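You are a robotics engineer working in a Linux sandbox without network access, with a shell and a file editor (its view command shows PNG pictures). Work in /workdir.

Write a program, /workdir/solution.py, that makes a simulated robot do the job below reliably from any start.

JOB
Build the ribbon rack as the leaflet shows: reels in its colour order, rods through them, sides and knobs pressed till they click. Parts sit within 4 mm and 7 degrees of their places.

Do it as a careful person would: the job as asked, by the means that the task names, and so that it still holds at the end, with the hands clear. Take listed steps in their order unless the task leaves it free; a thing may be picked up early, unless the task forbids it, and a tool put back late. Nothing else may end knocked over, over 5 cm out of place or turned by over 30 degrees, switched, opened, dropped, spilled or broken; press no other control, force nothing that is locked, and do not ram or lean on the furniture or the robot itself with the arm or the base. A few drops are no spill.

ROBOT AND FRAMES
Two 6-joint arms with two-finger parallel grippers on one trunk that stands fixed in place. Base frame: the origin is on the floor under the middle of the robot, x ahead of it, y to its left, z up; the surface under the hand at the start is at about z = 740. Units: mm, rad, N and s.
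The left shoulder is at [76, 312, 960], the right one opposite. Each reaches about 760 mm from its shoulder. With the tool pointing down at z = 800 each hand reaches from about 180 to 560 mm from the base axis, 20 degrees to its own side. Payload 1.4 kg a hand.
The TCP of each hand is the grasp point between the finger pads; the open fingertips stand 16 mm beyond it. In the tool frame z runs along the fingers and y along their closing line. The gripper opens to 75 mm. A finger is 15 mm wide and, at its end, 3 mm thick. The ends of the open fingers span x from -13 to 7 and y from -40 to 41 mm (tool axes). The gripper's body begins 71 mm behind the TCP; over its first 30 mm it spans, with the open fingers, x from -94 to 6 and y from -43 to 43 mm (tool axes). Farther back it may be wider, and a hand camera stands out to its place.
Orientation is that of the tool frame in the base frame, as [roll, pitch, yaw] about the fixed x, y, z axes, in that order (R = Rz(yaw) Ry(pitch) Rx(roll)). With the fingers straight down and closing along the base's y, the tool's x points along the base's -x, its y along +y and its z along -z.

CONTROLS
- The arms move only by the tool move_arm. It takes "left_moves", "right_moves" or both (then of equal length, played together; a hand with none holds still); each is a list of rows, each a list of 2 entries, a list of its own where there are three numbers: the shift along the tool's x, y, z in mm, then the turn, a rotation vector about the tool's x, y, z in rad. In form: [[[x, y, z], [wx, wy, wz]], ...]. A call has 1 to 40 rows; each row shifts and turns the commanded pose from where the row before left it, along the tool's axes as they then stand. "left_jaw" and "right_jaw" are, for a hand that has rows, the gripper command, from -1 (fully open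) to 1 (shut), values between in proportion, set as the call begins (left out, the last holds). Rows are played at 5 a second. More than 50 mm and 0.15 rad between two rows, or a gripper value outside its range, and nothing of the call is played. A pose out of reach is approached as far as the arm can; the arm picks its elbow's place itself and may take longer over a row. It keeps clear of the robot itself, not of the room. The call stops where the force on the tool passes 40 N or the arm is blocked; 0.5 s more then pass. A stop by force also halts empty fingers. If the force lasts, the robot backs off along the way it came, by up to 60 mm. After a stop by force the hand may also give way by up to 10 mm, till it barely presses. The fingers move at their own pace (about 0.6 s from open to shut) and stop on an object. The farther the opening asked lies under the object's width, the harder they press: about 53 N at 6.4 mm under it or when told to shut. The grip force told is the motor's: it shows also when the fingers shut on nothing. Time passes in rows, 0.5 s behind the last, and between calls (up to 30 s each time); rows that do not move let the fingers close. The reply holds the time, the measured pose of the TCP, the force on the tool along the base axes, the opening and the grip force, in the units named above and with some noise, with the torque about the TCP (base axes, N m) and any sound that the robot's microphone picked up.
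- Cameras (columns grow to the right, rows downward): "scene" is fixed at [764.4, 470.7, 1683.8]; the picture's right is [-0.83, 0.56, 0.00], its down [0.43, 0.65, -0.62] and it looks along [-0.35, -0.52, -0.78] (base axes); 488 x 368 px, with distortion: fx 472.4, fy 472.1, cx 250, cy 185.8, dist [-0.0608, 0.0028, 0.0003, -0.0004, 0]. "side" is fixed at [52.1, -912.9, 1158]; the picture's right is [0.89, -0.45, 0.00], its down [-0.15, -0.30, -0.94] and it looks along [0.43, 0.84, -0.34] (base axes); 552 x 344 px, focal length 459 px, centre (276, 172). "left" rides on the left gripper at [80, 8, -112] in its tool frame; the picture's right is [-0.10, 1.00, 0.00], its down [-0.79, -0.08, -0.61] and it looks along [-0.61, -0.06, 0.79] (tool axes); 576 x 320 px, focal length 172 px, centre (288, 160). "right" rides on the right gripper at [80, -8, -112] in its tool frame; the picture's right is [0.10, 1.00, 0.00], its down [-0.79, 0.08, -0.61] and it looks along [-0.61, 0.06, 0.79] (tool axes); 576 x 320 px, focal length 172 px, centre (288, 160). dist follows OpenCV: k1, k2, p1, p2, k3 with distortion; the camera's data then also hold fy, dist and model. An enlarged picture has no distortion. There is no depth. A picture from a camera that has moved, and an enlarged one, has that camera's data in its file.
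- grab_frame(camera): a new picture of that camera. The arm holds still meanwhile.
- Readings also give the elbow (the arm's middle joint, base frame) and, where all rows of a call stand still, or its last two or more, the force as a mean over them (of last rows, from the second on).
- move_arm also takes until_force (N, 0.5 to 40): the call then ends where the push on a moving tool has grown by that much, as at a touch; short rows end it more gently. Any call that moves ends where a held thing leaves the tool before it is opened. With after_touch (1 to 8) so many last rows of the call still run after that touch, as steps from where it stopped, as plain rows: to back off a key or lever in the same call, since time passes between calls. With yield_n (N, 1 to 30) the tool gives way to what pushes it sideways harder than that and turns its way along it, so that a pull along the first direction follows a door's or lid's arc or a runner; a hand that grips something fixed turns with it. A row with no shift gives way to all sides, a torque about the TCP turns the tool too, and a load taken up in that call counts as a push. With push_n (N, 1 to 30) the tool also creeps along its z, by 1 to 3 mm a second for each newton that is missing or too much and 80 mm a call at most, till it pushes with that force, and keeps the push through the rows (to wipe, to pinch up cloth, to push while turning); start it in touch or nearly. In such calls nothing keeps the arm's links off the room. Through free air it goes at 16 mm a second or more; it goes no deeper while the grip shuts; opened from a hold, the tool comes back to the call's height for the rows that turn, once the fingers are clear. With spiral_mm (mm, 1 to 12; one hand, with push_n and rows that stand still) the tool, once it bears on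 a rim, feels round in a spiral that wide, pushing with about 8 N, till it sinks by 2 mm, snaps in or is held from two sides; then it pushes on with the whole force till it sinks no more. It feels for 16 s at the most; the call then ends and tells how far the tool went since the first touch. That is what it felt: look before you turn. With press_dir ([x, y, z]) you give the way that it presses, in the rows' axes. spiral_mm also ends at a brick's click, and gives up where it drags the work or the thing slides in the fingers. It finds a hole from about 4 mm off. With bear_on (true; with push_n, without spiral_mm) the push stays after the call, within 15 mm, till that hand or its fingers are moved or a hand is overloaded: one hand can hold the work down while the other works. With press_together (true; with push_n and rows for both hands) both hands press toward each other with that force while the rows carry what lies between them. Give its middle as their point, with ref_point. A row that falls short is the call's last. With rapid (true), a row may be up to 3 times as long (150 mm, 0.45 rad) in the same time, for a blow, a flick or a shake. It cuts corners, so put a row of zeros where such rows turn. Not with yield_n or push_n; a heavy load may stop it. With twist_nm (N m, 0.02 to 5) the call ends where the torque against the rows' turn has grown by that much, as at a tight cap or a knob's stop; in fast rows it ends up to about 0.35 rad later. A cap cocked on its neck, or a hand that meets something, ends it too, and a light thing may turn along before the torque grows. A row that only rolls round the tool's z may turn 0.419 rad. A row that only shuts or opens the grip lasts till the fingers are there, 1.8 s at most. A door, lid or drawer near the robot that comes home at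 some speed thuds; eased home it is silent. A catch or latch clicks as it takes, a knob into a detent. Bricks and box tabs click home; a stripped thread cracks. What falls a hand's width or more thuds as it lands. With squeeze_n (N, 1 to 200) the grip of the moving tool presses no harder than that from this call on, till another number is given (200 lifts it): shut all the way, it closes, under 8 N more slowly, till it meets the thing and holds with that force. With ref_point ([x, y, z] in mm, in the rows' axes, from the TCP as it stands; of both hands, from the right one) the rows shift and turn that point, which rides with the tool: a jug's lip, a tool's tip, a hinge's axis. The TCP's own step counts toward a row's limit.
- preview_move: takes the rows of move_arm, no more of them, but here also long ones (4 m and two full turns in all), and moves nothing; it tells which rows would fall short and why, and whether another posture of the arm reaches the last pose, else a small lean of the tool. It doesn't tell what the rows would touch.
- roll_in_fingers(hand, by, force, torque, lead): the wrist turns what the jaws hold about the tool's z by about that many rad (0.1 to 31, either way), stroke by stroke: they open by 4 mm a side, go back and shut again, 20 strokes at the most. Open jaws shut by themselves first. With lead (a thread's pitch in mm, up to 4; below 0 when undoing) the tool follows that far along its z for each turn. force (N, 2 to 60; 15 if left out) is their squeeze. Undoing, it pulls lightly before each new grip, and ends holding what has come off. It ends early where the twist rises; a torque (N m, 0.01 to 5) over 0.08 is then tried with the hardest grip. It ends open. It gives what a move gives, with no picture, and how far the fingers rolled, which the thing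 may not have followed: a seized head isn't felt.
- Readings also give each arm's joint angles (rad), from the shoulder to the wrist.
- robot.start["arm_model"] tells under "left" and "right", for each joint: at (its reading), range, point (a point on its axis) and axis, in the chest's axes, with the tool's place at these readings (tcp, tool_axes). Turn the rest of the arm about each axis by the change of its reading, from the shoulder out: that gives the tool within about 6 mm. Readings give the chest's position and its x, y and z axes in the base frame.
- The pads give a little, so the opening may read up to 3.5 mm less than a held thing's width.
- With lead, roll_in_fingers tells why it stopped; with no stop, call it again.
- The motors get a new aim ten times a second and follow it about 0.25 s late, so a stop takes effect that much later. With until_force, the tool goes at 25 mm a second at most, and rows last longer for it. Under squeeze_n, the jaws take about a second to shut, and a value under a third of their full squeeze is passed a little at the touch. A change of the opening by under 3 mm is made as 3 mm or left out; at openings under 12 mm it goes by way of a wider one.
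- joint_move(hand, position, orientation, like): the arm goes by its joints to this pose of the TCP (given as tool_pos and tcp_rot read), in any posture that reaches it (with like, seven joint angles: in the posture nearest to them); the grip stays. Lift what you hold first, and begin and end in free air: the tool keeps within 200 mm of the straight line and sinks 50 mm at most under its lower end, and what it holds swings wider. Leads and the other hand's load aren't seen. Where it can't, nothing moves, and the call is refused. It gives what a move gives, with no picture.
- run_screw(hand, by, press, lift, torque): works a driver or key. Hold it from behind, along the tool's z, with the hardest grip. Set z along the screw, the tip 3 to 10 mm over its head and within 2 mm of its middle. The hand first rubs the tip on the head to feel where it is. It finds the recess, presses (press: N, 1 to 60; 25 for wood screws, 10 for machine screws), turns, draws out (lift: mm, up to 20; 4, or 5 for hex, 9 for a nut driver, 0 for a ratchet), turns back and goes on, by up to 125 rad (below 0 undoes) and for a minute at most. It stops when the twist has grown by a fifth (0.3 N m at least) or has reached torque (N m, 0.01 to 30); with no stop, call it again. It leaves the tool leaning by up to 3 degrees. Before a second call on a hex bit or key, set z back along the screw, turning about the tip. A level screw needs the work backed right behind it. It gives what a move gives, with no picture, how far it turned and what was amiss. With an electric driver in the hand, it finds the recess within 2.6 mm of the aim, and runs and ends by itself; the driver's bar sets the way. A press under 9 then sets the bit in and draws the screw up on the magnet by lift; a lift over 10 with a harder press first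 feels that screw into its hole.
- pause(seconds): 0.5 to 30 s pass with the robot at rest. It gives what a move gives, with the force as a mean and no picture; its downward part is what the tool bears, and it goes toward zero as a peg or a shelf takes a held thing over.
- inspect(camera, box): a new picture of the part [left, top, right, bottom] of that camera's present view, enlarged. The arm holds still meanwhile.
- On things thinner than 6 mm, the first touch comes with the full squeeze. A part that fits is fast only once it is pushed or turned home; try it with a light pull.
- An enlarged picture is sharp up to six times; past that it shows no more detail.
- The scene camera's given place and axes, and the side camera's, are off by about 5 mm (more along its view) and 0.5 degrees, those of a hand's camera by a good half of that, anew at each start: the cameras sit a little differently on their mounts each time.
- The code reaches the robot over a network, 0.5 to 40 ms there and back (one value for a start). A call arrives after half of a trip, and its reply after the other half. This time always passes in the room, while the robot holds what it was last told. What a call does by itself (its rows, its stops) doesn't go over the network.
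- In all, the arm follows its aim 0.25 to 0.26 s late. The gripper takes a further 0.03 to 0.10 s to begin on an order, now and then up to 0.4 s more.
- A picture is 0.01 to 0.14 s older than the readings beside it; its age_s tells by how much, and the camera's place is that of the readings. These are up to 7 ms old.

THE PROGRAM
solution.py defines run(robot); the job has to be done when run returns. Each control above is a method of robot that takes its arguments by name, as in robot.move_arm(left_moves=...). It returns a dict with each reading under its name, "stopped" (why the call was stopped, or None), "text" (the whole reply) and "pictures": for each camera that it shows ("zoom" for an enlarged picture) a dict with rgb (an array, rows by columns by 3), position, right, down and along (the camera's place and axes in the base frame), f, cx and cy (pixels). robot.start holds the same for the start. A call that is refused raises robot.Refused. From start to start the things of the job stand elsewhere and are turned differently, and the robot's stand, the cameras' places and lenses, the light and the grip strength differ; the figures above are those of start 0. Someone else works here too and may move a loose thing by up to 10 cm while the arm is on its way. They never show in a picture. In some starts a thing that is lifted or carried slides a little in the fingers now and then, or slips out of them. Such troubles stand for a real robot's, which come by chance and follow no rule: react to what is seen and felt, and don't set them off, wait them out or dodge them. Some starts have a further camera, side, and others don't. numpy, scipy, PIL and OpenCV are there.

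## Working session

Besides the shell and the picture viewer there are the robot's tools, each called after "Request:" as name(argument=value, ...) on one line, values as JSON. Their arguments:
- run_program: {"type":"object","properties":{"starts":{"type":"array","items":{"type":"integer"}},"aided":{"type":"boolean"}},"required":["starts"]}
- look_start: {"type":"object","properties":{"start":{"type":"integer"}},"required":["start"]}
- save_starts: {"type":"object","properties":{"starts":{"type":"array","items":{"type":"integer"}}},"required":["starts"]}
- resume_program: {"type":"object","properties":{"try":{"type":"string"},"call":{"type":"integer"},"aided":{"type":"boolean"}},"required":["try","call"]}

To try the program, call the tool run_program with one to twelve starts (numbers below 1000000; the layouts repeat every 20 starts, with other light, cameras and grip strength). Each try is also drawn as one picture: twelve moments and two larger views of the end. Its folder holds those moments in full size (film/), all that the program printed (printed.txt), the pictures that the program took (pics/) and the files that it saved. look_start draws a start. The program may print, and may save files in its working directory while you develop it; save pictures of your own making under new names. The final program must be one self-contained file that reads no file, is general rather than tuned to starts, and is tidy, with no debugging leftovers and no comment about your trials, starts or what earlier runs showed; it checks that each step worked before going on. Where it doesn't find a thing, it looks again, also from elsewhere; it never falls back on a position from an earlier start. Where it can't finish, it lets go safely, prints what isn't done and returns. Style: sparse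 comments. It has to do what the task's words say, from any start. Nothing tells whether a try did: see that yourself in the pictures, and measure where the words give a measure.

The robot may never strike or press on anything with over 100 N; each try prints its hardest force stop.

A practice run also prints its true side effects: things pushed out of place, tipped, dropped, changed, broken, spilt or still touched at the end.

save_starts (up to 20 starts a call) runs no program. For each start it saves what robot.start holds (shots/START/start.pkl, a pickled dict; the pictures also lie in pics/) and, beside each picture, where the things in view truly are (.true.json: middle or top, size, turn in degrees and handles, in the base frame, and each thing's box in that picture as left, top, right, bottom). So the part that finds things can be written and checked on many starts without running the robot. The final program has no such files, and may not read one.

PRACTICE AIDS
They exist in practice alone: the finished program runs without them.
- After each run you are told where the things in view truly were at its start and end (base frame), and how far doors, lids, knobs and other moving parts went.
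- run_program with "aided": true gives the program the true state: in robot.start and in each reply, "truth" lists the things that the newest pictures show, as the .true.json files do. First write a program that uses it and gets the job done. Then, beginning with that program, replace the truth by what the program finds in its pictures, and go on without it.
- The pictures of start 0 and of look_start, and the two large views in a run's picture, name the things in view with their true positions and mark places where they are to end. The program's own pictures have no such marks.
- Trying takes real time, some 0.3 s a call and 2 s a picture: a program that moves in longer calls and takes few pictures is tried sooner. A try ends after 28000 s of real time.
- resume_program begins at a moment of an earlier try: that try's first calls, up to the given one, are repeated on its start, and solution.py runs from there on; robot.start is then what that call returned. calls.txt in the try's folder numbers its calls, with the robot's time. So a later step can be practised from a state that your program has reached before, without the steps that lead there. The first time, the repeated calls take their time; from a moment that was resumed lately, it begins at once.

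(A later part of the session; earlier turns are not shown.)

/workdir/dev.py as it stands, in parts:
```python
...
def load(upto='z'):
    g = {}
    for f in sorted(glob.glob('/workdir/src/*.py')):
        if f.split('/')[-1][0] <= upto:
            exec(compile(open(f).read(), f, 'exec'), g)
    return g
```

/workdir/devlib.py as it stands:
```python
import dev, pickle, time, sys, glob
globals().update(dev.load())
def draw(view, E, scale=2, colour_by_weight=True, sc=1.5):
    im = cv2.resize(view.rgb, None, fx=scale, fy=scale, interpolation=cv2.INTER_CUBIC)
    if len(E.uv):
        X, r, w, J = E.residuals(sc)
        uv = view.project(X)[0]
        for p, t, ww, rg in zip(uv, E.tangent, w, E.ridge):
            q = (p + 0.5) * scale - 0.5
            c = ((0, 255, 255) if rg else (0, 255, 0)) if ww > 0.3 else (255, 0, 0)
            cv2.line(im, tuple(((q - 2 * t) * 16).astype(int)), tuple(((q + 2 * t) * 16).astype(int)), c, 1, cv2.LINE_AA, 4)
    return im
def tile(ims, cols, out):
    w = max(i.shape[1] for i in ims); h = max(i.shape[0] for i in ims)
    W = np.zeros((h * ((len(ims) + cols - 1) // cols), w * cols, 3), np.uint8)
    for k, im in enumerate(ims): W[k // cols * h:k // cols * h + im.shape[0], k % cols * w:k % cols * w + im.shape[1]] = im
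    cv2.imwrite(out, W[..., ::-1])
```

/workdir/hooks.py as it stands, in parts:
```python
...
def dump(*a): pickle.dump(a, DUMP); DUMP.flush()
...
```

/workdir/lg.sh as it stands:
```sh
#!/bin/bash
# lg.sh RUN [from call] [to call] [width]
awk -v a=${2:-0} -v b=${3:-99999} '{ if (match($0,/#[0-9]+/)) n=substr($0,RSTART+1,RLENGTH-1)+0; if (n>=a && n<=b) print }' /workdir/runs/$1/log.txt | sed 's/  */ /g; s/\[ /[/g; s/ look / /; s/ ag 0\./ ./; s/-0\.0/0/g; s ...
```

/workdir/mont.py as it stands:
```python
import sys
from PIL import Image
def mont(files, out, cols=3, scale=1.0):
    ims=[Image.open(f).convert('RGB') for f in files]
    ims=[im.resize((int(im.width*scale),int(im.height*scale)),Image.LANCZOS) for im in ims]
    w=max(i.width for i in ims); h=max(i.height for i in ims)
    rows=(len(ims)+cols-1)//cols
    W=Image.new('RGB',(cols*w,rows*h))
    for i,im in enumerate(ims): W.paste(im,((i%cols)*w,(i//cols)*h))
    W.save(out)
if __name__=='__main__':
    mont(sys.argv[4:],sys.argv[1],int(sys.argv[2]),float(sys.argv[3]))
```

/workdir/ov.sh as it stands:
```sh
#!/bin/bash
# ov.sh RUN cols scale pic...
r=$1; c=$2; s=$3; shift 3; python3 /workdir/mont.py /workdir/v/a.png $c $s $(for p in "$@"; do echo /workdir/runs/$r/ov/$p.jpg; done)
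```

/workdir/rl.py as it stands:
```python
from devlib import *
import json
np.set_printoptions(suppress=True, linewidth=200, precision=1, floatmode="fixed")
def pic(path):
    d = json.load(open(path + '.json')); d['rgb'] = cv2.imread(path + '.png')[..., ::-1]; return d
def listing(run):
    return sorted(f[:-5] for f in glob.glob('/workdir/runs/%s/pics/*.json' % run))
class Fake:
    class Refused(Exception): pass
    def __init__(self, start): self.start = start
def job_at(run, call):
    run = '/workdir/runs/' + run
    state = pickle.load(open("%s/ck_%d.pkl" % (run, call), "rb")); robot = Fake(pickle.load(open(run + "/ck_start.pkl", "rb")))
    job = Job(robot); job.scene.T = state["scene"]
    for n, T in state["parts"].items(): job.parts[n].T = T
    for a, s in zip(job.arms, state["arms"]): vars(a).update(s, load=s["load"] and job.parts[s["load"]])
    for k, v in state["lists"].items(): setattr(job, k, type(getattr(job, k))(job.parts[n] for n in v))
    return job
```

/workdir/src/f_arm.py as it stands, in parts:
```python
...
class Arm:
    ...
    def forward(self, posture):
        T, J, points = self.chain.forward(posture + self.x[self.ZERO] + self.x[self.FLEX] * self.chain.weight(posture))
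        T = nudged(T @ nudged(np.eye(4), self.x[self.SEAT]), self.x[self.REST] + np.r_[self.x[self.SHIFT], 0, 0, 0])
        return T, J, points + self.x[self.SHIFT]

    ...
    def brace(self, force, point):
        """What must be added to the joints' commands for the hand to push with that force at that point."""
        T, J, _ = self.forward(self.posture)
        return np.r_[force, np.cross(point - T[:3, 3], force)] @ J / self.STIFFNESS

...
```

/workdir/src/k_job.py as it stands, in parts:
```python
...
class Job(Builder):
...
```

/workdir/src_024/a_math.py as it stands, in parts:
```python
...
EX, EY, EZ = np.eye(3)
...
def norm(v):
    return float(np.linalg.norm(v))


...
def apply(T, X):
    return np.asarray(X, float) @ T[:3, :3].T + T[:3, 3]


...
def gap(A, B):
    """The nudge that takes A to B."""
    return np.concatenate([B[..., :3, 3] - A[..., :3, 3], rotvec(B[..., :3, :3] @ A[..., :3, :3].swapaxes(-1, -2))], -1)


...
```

```bash
cd /workdir && f() { ./lg.sh $1 $2 $3 190 | grep -v "^ TRUTH.*reel" | sed 's/ b0\.[0-9]*//; s/slip [-0-9.]*//; s/ move_arm stops so far: [0-9]*|stopped in row 3//; s/; the comm.*//' ; }; f 025_start29 566 625; echo; grep -n "set_knob" runs/025_start42/log.txt | head -1; f 025_start42 612 668 | head -60
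```

```text
 #570 r p165 .54 d1.4 | 0.80 [111.1 186.9 10.3] r [-0.2 44.4] 
 #572 l p166 .82 d0.6
 #572 t995 set_knob right
 #575 r p167 .66 d1.2 | 0.65 [-45.2 -121.6 65.5] r [0.3 0] 
 #577 r p168 .73 d0.8 | 0.43 [-43.5 -107.5 44.6] r [-0.1 -0.3] 
 #580 l p169 .56 d1.2
 #582 l p170 .63 d0.6
 #585 r p171 .68 d0.4 | 0.29 [-44.5 -106.7 43.6] r [-0.4 0]  err [0.8 2.3 -1.6]
 #585 t1026 find_in_hand right
 refit 0.57 [-45.3 -106.1 42.6] [0.4 -0.3] 2 views
 refit 0.57 [-45.2 -106.6 42.7] [0.5 -0.4] 2 views
 same p172 .09 [0.8 2.3 -1.6]
 settle x2 miss [-0.5 0 0.3] [-0.1 -0.1 0.3]
 #592 r p173 .76 d0.3 | 0.55 [-45.8 -97 45.8] r [-0.1 0.3]  err [0.8 1.9 -0.8]
 #594 r p174 .58 d0.9 | 0.49 [-44 -89.1 44.9] r [-0.2 0]  err [0.1 2.4 -1.9]
 #596 r p175 .68 d1.1 | 0.49 [-43.8 -82.1 46] r [-0.2 0]  err [0.5 2.6 -2]
 #596 t1038 press
 push right F [4.2 -14.3 -2.8] at [-40.9 -86.6 56] left F [-4.8 16.5 4.2] at [-45.9 82.3 55.8]
 push right F [4.2 -19.9 -1.6] at [-40.7 -85.7 56.2] left F [-5.3 21.6 4.8] at [-45.8 81 56.5]
 push right F [4.5 -25.2 -2.6] at [-40.6 -84.5 56.6] left F [-5.8 29 4.2] at [-45.7 79.2 57.7]
 #600 (left hand): the arm was blocked (hand on something outside)
 #601 joint_move stops so far: 1
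 #602 joint_move stops so far: 1
 push right F [0 -0.8 -0.2] at [-41.6 -86.8 55.6] left F [-0.9 1.9 0.8] at [-47.4 82.2 55.6]
 #603 move_arm stops so far: 1
 push right F [0.6 -0.8 0.2] at [-41.6 -86.8 55.6] left F [0.6 0.4 0.8] at [-46.9 82.5 55.6]
 #604 move_arm stops so far: 1
 push right F [0.4 0 0.1] at [-41.6 -86.8 55.6] left F [0.2 0.1 0.7] at [-46.6 82.8 55.5]
 #605 move_arm stops so far: 1
 #606 r p176 .70 d0.5 | 0.63 [-45.9 -98.5 43.9] r [-0.6 0.8]  err [0.5 2.1 -1.9]
 #607 move_arm stops so far: 1
 #608 move_arm stops so far: 1
 #609 move_arm stops so far: 1
 settle x3 miss [-0.2 0.8 0.3] [-0.1 0 0.2]
 #610 r p177 .70 d0.7 | 0.67 [-44.6 -96.8 45.9] r [-0.1 0.7]  err [0.6 2.3 -1.9]
 #611 move_arm stops so far: 1
 #612 r p178 .68 d0.6 | 0.66 [-44.1 -88.7 45.4] r [0.2 0.1]  err [0.1 3.2 -1.4]
 #613 move_arm stops so far: 1
 #614 r p179 .67 d1.2 | 0.47 [-44.2 -82.5 46.1] r [-0.1 0.2]  err [0.6 3.1 -2.1]
 #614 t1062 press
 #615 move_arm stops so far: 1
 push right F [4.9 -15.6 -1.3] at [-40.5 -87 56.2] left F [-2.6 9.4 -0.4] at [-46.2 82.2 55.9]
 #616 move_arm stops so far: 1
 push right F [5.7 -19.8 -1.7] at [-40.2 -85.9 56.5] left F [-0.8 13.9 0.2] at [-45.7 81 56.7]
 #617 (left hand): the arm was blocked (hand on something outside)
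 #618 joint_move stops so far: 2
 #619 joint_move stops so far: 2
 push right F [1.2 -0.4 1] at [-40.9 -87.1 55.9] left F [-0.1 -0.2 0.7] at [-46.8 82.7 55.5]
 #620 move_arm stops so far: 2
 push right F [1.3 -0.1 -0.2] at [-40.9 -87.1 55.9] left F [0.4 0.3 1.1] at [-46.8 82.7 55.5]
 #621 move_arm stops so far: 2
 push right F [-0.2 0 0.6] at [-40.9 -87.1 55.9] left F [0.4 0.1 0.8] at [-46.8 82.7 55.5]
 #622 move_arm stops so far: 2
 #623 r p180 .68 d0.9 | 0.60 [-45.8 -98 43.6] r [-0.4 1]  err [0.2 1.7 -1.6]
 #624 move_arm stops so far: 2
 #625 move_arm stops so far: 2
 settle x2 miss [-0.2 0.2 -0.1] [-0.1 0 -0.1]

514:  #609 t955 set_knob right
 #612 r p171 .45 d1.2 | 0.46 [-47.4 -121.8 67.9] r [1.1 -0.7] 
 #612 t967 find_in_hand right
 refit 0.60 [-46.2 -124.4 66.8] [1.1 -0.6] 2 views
 refit 0.65 [-46.1 -125.8 67] [0.2 -0.5] 2 views
 same p172 .01 [1.6 -1.2 -1.8]
 #618 r p173 .60 d0.5 | 0.32 [-44 -107.7 44.7] r [-1.8 0.4] 
 #618 t970 find_in_hand right
 refit 0.44 [-43.2 -109.1 44.3] [-1.4 0.2] 2 views
 refit 0.56 [-43.4 -110.2 43.3] [-9.8 2.2] 2 views
 same p174 .02 [1.1 -0.7 -0.6]
 #625 l p175 .76 d1.2
 #627 l p176 .62 d0.4
 #630 r p177 .62 d0.3 | 0.45 [-44.9 -107.1 43.6] r [-1.7 0.6] 
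 settle x3 miss [0.4 -0.1 0.4] [-0.1 -0.2 -0.3]
 #634 r p178 .56 d0.7 | 0.20 [-44.6 -97.2 45.9] r [0.2 0.2] 
 #634 t994 find_in_hand right
 refit 0.46 [-44.2 -98.9 46] [0.5 0.2] 2 views
 refit 0.61 [-44.6 -95.6 44.2] [-7.9 2.1] 2 views
 slid p179 .41 [1.4 -2.7 0.8]
 #639 r p180 .62 d0.3 | 0.44 [-45.1 -94.5 44.5] r [-8.6 2.4]  err [1.2 -2.1 0.6]
 #641 r p181 .65 d0.6 | 0.80 [-46.6 -87.3 44.2] r [-0.6 -0.6]  err [0.6 -2.1 0.8]
 #643 r p182 .57 d2.2 | 0.30 [-44.5 -81.9 44.4] r [-0.8 0.4] 
 #643 t1003 find_in_hand right
 refit 0.72 [-45 -81.7 43.2] [0.4 0.6] 2 views
 refit 0.72 [-45 -81.6 43.2] [0.6 0.7] 2 views
 same p183 .12 [0.7 0.4 -0.4]
 #647 t1003 press
 push right F [5.3 -13.5 -3] at [-41.9 -92 54] left F [-4.1 16.4 3.1] at [-45.6 81.7 56.8]
 push right F [5 -18.6 -3.3] at [-41.8 -91.2 54.2] left F [-7.4 24.5 2.9] at [-45.2 80.3 57.8]
 push right F [4 -24.2 -5.8] at [-43 -89.2 54.5] left F [-4.3 27.2 2.5] at [-44.7 79 58.6]
 push right F [2 -25.9 -3.9] at [-43.5 -88.1 54.4] left F [-5.5 34.2 1.8] at [-44.5 77.8 59.5]
 #652 (left hand): the arm was blocked (hand on something outside)
 #653 joint_move stops so far: 1
 #654 joint_move stops so far: 1
 push right F [0.3 0 -0.3] at [-42.5 -89.9 53.8] left F [0 0.3 -0.2] at [-47 81.7 56.4]
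 #655 move_arm stops so far: 1
 push right F [-0.6 -0.4 0] at [-42.4 -90.2 53.7] left F [-0.3 0.6 0] at [-47 81.8 56.4]
 #656 move_arm stops so far: 1
 push right F [-1.1 -0.4 0.2] at [-42.4 -90.3 53.7] left F [-0.2 0.6 0.4] at [-47 81.8 56.4]
 SNAG the right hand cannot get there
#656 t1015 recover
 #657 pause stops so far: 1
 #658 joint_move stops so far: 1
 #659 joint_move stops so far: 1
 #660 move_arm stops so far: 1
 #661 move_arm stops so far: 1
 #662 move_arm stops so far: 1
#662 t1022 install right knob
 TRUTH base off by [29.9 -5.2 13] at [25.5 -6 26] yaw -82 tilt 9
 TRUTH left side off by [21.3 -0.3 3] at [19.5 60 56] yaw -82 tilt 9
 TRUTH left rod off by [28.4 8.1 11.8] at [72.5 9 57] yaw -174 tilt 81
 TRUTH right side off by [36.5 2.9 23.2] at [36.5 -59 76] yaw -82 tilt 9
 TRUTH right rod off by [29.4 -2.6 12.7] at [-16.5 -3 58] yaw -164 tilt 81
 LOOK FAILED l p184 .36
 SNAG the left hand does not know its way
#665 t1022 recover
 #666 pause stops so far: 1
 #667 joint_move stops so far: 1
 #668 joint_move stops so far: 1
```

```bash
cd /workdir && cat >> rl.py <<'P'
def records(run):
    out = []
    with open('/workdir/runs/%s/dump.pkl' % run, 'rb') as f:
        while True:
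            try: out.append(pickle.load(f))
            except Exception: return out
def restore(job, state):
    job.scene.T = state["scene"]
    for n, T in state["parts"].items(): job.parts[n].T = T
    for a, s in zip(job.arms, state["arms"]): vars(a).update(copy.deepcopy(s), load=s["load"] and job.parts[s["load"]])
    for k, v in state["lists"].items(): setattr(job, k, type(getattr(job, k))(job.parts[n] for n in v))
class Replay:
    """job = Replay(run).at(call, name): the state before that look; pictures come from the record."""
    class Refused(Exception): pass
    def __init__(self, run):
        self.run, self.recs = run, records(run); self.start = pickle.load(open('/workdir/runs/%s/ck_start.pkl' % run, 'rb'))
        self.calls = {r[1]: r for r in self.recs if r[0] == 'call'}; self.states = [r for r in self.recs if r[0] == 'state']
        self.files = {}
        for f in listing(run):
            d = json.load(open(f + '.json')); self.files[self.key(d)] = f
        self.job = Job(self); self.kit0 = self.states[0][5]['kit']
    def key(self, d): return tuple(np.round([*d['position'], d['f'], d['cx'], d['cy'], d.get('age_s', 0)], 2))
    def at(self, call, name):
        r = [r for r in self.states if r[2] == name and r[1] <= call][-1]; restore(self.job, r[5]); self.n = r[1]
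        self.args = [self.job.arms[x[1] == 'right'] if isinstance(x, tuple) and x[0] == 'arm' else self.job.parts[x[1]] if isinstance(x, tuple) and x[0] == 'part' else {self.job.parts[k]: v for k, v in x.items()} if isinstance(x, dict) else x for x in r[3]]; self.kw = r[4]
        return self.job
    def next(self, camera, **kw):
        while True:
            self.n += 1; r = self.calls[self.n]
            if r[2] not in ('inspect', 'grab_frame'): raise StopIteration('no picture at %d' % self.n)
            if r[3]['camera'] == camera: break
        p = list(r[4]['pictures'].values())[0]; p = dict(p, rgb=cv2.imread(self.files[self.key(p)] + '.png')[..., ::-1])
        return dict(r[4], pictures={camera: p, 'zoom': p})
    grab_frame = inspect = next
    def truth(self, call, name):
        return [(np.array(t['centre']) - self.kit0, t.get('yaw'), t.get('tilt')) for t in self.calls[call][4].get('truth') or [] if t['name'] == name]
P
cat > t25.py <<'P'
from rl import *
R = Replay(sys.argv[1])
for n in range(int(sys.argv[2]), int(sys.argv[3])):
    r = R.calls[n]
    if r[2] in ('inspect', 'grab_frame'):
        print(n, r[3]['camera'][0], *['%s %s y%s t%s' % (k[-4:], *t) for k in ('rod', 'rod knob', 'rack side') for t in R.truth(n, k) if -130 < t[0][1] < 30 and t[0][0] < 20], 'op %.1f %.1f' % (r[4]['left_opening'], r[4]['right_opening']))
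P
python3 t25.py 025_start29 576 625; ./ov.sh 025_start29 2 0.55 170 173 175 176
```

```text
Traceback (most recent call last):
  File "/workdir/t25.py", line 6, in <module>
    print(n, r[3]['camera'][0], *['%s %s y%s t%s' % (k[-4:], *t) for k in ('rod', 'rod knob', 'rack side') for t in R.truth(n, k) if -130 < t[0][1] < 30 and t[0][0] < 20], 'op %.1f %.1f' % (r[4]['left_opening'], r[4]['right_opening']))
                                                                                                                                                                                              ~~~~^^^^^^^^^^^^^^^^
KeyError: 'left_opening'
```

View /workdir/v/a.png

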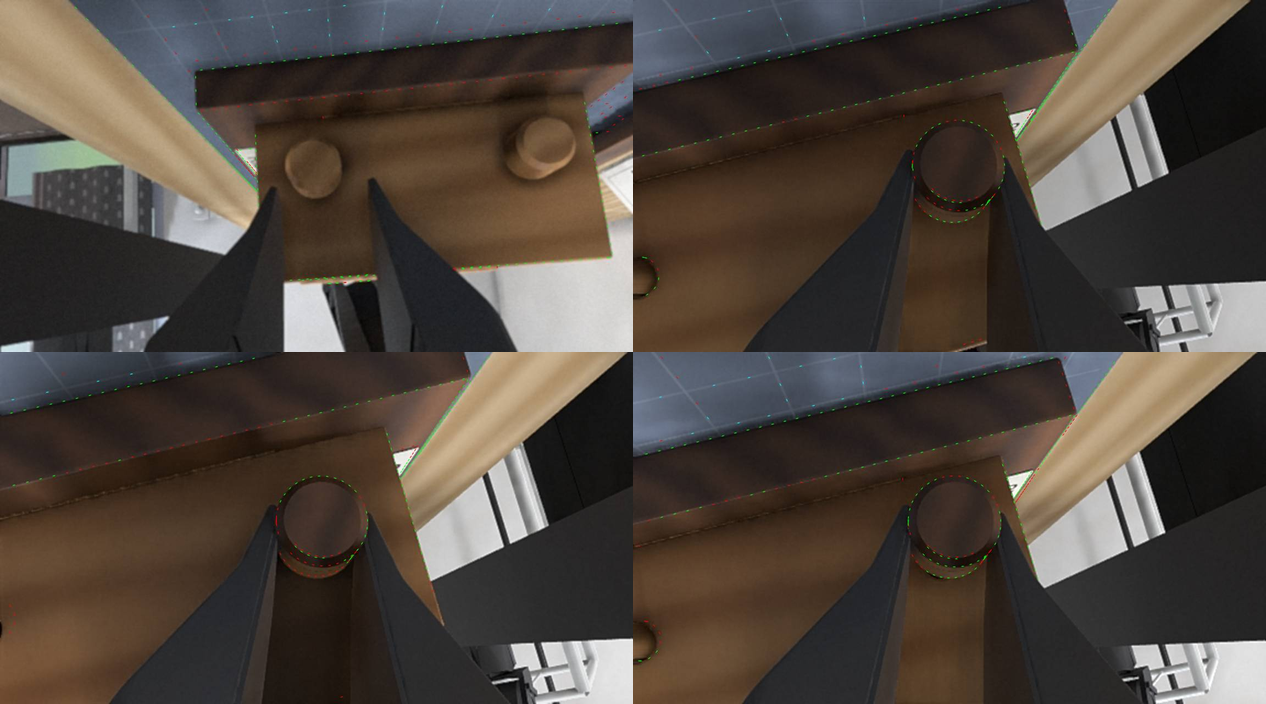

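```bash
cd /workdir && sed -i "s/, 'op %.1f %.1f' % (r\[4\]\['left_opening'\], r\[4\]\['right_opening'\]))/)/" t25.py && python3 t25.py 025_start29 576 625 | sed 's/\.0//g; s/  */ /g'; echo; for s in 41 47 31; do grep -B7 "heard: snap" runs/025_start$s/log.txt | grep -A12 "press" | grep "left F\|snap\|look" | sed 's/  */ /g; s/\[ /[/g' | tail -9 | cut -c1-150; echo; done
```

```text
577 r rod [-44.5 1 44] y-179 t90 knob [ -43.5 -107 44] y1 t90 side [ 0.5 -62 53] y-90 t0
580 l rod [-44.5 1 44] y-179 t90 knob [ -44.5 -106 43] y1 t90 side [ 0.5 -62 53] y-90 t0
582 l rod [-44.5 1 44] y-179 t90 knob [ -44.5 -106 43] y1 t90 side [ 0.5 -62 53] y-90 t0
585 r rod [-44.5 1 45] y-179 t90 knob [ -44.5 -105 42] y1 t90 side [ 0.5 -62 53] y-90 t0
586 l rod [-44.5 1 45] y-179 t90 knob [ -44.5 -105 42] y1 t90 side [ 0.5 -62 53] y-90 t0
587 r rod [-44.5 1 45] y-179 t90 knob [ -44.5 -105 42] y1 t90 side [ 0.5 -62 53] y-90 t0
588 l rod [-44.5 1 45] y-179 t90 knob [ -44.5 -105 42] y1 t90 side [ 0.5 -62 53] y-90 t0
589 r rod [-44.5 1 45] y-179 t90 knob [ -44.5 -105 42] y1 t90 side [ 0.5 -62 53] y-90 t0
592 r rod [-44.5 1 45] y-179 t90 knob [-45.5 -96 45] y2 t91 side [ 0.5 -62 53] y-89 t0
594 r rod [-44.5 1 44] y-179 t90 knob [-44.5 -87 43] y2 t91 side [ 0.5 -62 53] y-89 t0
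596 r rod [-44.5 1 44] y-180 t90 knob [-43.5 -80 44] y1 t90 side [ 0.5 -62 53] y-89 t0
606 r rod [-44.5 1 44] y-180 t90 knob [-45.5 -97 42] y2 t90 side [ 0.5 -62 53] y-89 t0
610 r rod [-44.5 1 44] y-180 t90 knob [-44.5 -95 44] y3 t91 side [ 0.5 -62 53] y-89 t0
612 r rod [-44.5 1 44] y-180 t90 knob [-44.5 -86 44] y2 t91 side [ 0.5 -62 53] y-89 t0
614 r rod [-44.5 1 44] y-180 t90 knob [-43.5 -80 44] y0 t90 side [ 0.5 -62 53] y-89 t0
623 r rod [-44.5 1 44] y-180 t90 knob [-45.5 -97 42] y1 t90 side [ 0.5 -62 53] y-89 t0

 #417 look r p110 ag 0.67 d1.3 b0.67 | 0.70 [0.4 -61.4 19.3] r [-0.2 -0.5 -0.1] slip -0.1
 #419 move_arm heard: snap
 #907 look r p257 ag 0.62 d2.0 b0.57 | 0.70 [-44.3 -81.7 44.0] r [-1.0 -0.3] slip 0.1 err [1.9 -4.2 -0.0]
 push right F [5.4 -15.1 -2.6] at [-45.6 -95.0 54.1] left F [-4.4 14.9 3.1] at [-45.0 77.5 58.6]
 #909 move_arm heard: snap|stops so far: 4
 #967 look r p275 ag 0.70 d0.3 b0.66 | 0.68 [45.4 -86.4 45.2] r [0.4 0.4] slip -0.2
 #969 look r p276 ag 0.69 d0.9 b0.73 | 0.46 [45.7 -79.6 45.1] r [-0.8 0.4] slip -0.0
 push right F [7.9 -13.2 -1.5] at [43.6 -95.5 55.4] left F [-6.2 12.7 2.6] at [44.8 72.3 56.4]
 #971 move_arm heard: snap|stops so far: 5|stopped in row 3 (left hand): the arm was blocked (hand on something outside); the commanded pose is now th

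 push right F [5.3 -13.6 -4.6] at [-44.1 -91.5 54.3] left F [-4.0 13.2 3.9] at [-44.4 83.0 55.8]
 push right F [4.7 -15.2 -4.5] at [-43.7 -91.1 54.5] left F [-8.2 20.2 4.0] at [-44.1 81.9 56.4]
 push right F [3.9 -18.7 -4.8] at [-43.6 -88.4 56.0] left F [-5.2 22.6 2.3] at [-43.8 80.7 57.1]
 #549 move_arm heard: snap
 #609 look r p176 ag 0.70 d0.2 b0.68 | 0.65 [46.5 -98.3 48.1] r [-0.2 -0.1] slip -0.0
 #611 look r p177 ag 0.68 d0.2 b0.67 | 0.61 [45.3 -85.7 44.7] r [-0.0 -0.2] slip -0.0
 #613 look r p178 ag 0.67 d0.7 b0.66 | 0.43 [45.4 -81.1 44.4] r [-0.5 -0.5] slip 0.0
 push right F [8.5 -12.3 -1.7] at [45.8 -88.3 54.6] left F [-2.7 10.9 3.8] at [47.0 82.5 54.1]
 #615 move_arm heard: snap

 #295 look r p87 ag 0.71 d1.0 b0.65 | 0.80 [0.2 -61.4 19.5] r [-0.8 -0.3 0.2] slip 0.1
 #298 move_arm heard: snap
 #536 look r p161 ag 0.75 d0.8 b0.83 | 0.46 [-44.7 -81.1 46.0] r [-0.8 0.0] slip 0.3 err [-0.5 1.1 -2.0]
 push right F [4.6 -14.3 -2.5] at [-43.7 -89.1 55.5] left F [-2.7 14.7 2.2] at [-43.0 82.6 57.1]
 #538 move_arm heard: snap
 #993 look r p281 ag 0.56 d0.3 b0.77 | 0.78 [44.6 -87.0 45.0] r [0.2 -2.2] slip -0.0
 #995 look r p282 ag 0.56 d0.4 b0.79 | 0.73 [45.1 -78.1 44.4] r [0.0 -2.1] slip 0.0
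 push right F [6.5 -11.9 -4.6] at [48.0 -103.4 52.2] left F [-1.9 10.1 0.5] at [50.2 66.2 56.4]
 #997 move_arm heard: snap|stops so far: 18
```

```bash
cd /workdir && grep -h "blocked" runs/025_start29/log.txt | head -1; python3 - <<'P'
import pickle
from rl import *
R = Replay('025_start29'); print(R.calls[600][4]['text'][:900])
for run, call, lv in (('025_start29', 596, '21 ok 26 no'), ('025_start29', 614, '15 ok 21 no'), ('025_start42', 643, '26 ok 30 no'), ('025_start47', 546, '21 ok'), ('025_start41', 804, '?'), ('025_start31', 604, '?')):
    R = Replay(run); job = R.at(call, 'look_held'); print(run, lv)
    for arm, way in zip(job.arms, (-EY, EY)):
        point = apply(arm.tool, (0, 0, 14)); n = arm.brace(way, point)
        out = []
        for f in (15, 21, 26, 30):
            d = gap(arm.chain.forward(arm.q)[0], arm.chain.forward(arm.aim + f * n)[0]); out.append('%d: %.0fmm %.2f' % (f, norm(d[:3]), norm(d[3:])))
        print(' ', arm.name[0], 'q', np.round(arm.q, 2).tolist(), 'mrad/N', n * 1000, *out)
print(job.arms[0].chain.range.round(2).tolist())
P
```

```text
      #600 move_arm stops so far: 1|stopped in row 3 (left hand): the arm was blocked (hand on something outside); the commanded pose is now the measured one
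t: 1043.7
left_tool_pos: [297.2, -107.3, 810.5]
left_tcp_rot: [-3.017, 0.824, 1.669]
left_wrist_force: [1.8, 1.8, 2.6]
left_moment: [-0.26, -0.09, -0.07]
left_opening: 20.4
left_grip_force: 51.9
left_joint angles: [0.901, 0.585, 0.0, 1.951, -0.075, 1.051, -0.438]
left_elbow: [162.8, 170.0, 1180.0]
right_tool_pos: [304.4, -272.8, 803.3]
right_tcp_rot: [2.651, 0.729, -1.887]
right_wrist_force: [0.5, -2.1, 0.8]
right_moment: [-0.1, 0.01, 0.08]
right_opening: 20.4
right_grip_force: 51.8
right_joint angles: [-0.194, 0.571, 0.0, 2.016, 1.098, 0.876, -1.841]
right_elbow: [219.9, -331.0, 1182.0]
left joints allow a turn about the tool's z of: [1.571, -2.443]
right joints allow a turn about the tool's z of: [4.014, -0.175]
chest position: [-0.2, 0.0, 960.0]
chest axes: [[1.0, 0.0, 0.0001], [0.0, 1.0, -0.0001], [-0.0001, 0.0001, 1.0]]
stops so far: 1
stopped in row 3 (left hand): the arm was block
025_start29 21 ok 26 no
  l q [0.9, 0.59, 1.95, -0.07, 1.05, -0.44] mrad/N [  3.0  -1.6  -3.8 -17.2  -7.6   0.0] 15: 107mm 0.40 21: 147mm 0.55 26: 179mm 0.67 30: 205mm 0.77
  r q [-0.19, 0.57, 2.01, 1.1, 0.87, -1.84] mrad/N [  3.0   0.4   1.0   4.2 -15.3  -0.0] 15: 59mm 0.24 21: 78mm 0.33 26: 94mm 0.40 30: 106mm 0.46
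025_start29 15 ok 21 no
  l q [0.9, 0.59, 1.95, -0.07, 1.05, -0.44] mrad/N [  3.0  -1.6  -3.8 -17.3  -7.5   0.0] 15: 102mm 0.37 21: 141mm 0.52 26: 174mm 0.65 30: 200mm 0.75
  r q [-0.2, 0.57, 2.02, 1.09, 0.87, -1.84] mrad/N [  3.0   0.4   1.0   4.3 -15.3  -0.0] 15: 59mm 0.24 21: 78mm 0.33 26: 94mm 0.40 30: 106mm 0.46
025_start42 26 ok 30 no
  l q [0.94, 0.6, 1.93, -0.07, 1.15, -0.45] mrad/N [  3.0  -1.7  -3.8 -17.3  -7.4   0.0] 15: 109mm 0.38 21: 150mm 0.53 26: 184mm 0.66 30: 210mm 0.76
  r q [-0.3, 0.54, 2.12, 1.02, 0.76, -2.05] mrad/N [  3.0   0.6   1.5   6.2 -12.9   0.0] 15: 54mm 0.22 21: 71mm 0.30 26: 85mm 0.37 30: 95mm 0.42
025_start47 21 ok
  l q [0.73, 0.37, 2.31, -0.17, 0.96, -0.58] mrad/N [  2.9  -1.4  -3.5 -14.8  -9.6   0.0] 15: 90mm 0.35 21: 123mm 0.49 26: 151mm 0.61 30: 172mm 0.70
  r q [0.05, 0.28, 2.49, 0.29, 0.61, -1.51] mrad/N [  3.0  -0.1  -0.2  -1.0 -14.0   0.1] 15: 55mm 0.25 21: 73mm 0.33 26: 88mm 0.41 30: 99mm 0.47
025_start41 ?
  l q [0.82, 0.52, 2.03, -0.18, 1.08, -0.6] mrad/N [  3.3  -1.4  -3.5 -15.7  -8.9   0.1] 15: 101mm 0.36 21: 139mm 0.51 26: 170mm 0.63 30: 194mm 0.72
  r q [-0.1, 0.4, 2.18, 0.66, 0.76, -1.66] mrad/N [  3.7   0.2   0.4   2.0 -15.8  -0.1] 15: 62mm 0.26 21: 83mm 0.35 26: 100mm 0.43 30: 113mm 0.50
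025_start31 ?
  l q [0.71, 0.66, 1.77, 0.08, 1.02, -0.69] mrad/N [  4.1  -1.3  -3.0 -14.3 -10.2  -0.0] 15: 99mm 0.35 21: 135mm 0.49 26: 165mm 0.60 30: 189mm 0.70
  r q [-0.16, 0.69, 1.91, 0.86, 0.53, -1.95] mrad/N [  4.2   0.3   0.7   3.1 -11.9  -0.0] 15: 52mm 0.23 21: 70mm 0.30 26: 84mm 0.36 30: 95mm 0.41
[[-2.58, 3.02], [-1.54, 2.06], [0.03, 3.05], [-1.54, 1.54], [0.03, 3.11], [-2.06, 2.06]]
```

```bash
cd /workdir && wc -l src/* && ls
```

```text
   75 src/a_math.py
  121 src/b_shapes.py
   78 src/c_kit.py
   18 src/c_kit2.py
  183 src/d_vision.py
  103 src/d_vision2.py
   54 src/d_vision3.py
   95 src/d_vision4.py
   58 src/e_chain.py
  141 src/f_arm.py
  276 src/g_cell.py
  157 src/h_plan.py
  103 src/i_a_find.py
  141 src/i_b_handle.py
  250 src/j_rack.py
  134 src/k_job.py
 1987 total
build.py
dev.py
devlib.py
ed.py
eyes.pkl
eyes2.pkl
eyes6.pkl
go.sh
hooks.py
lg.sh
mont.py
ov.sh
pics
plot.py
rect.py
rl.py
rod.sh
runs
shots
sm.sh
solution.py
src
src_024
start0
t1.py
t10.py
t11.py
t12.py
t13.py
t14.py
t15.py
t16.py
t17.py
t19.py
t2.py
t20.py
t21.py
t22.py
t23.py
t24.py
t25.py
t3.py
t4.py
t5.py
t6.py
t7.py
t8.py
t9.py
v
x1.py
x10.py
x2.py
x3.py
x4.py
x5.py
x6.py
x7.py
x8.py
x9.py
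```

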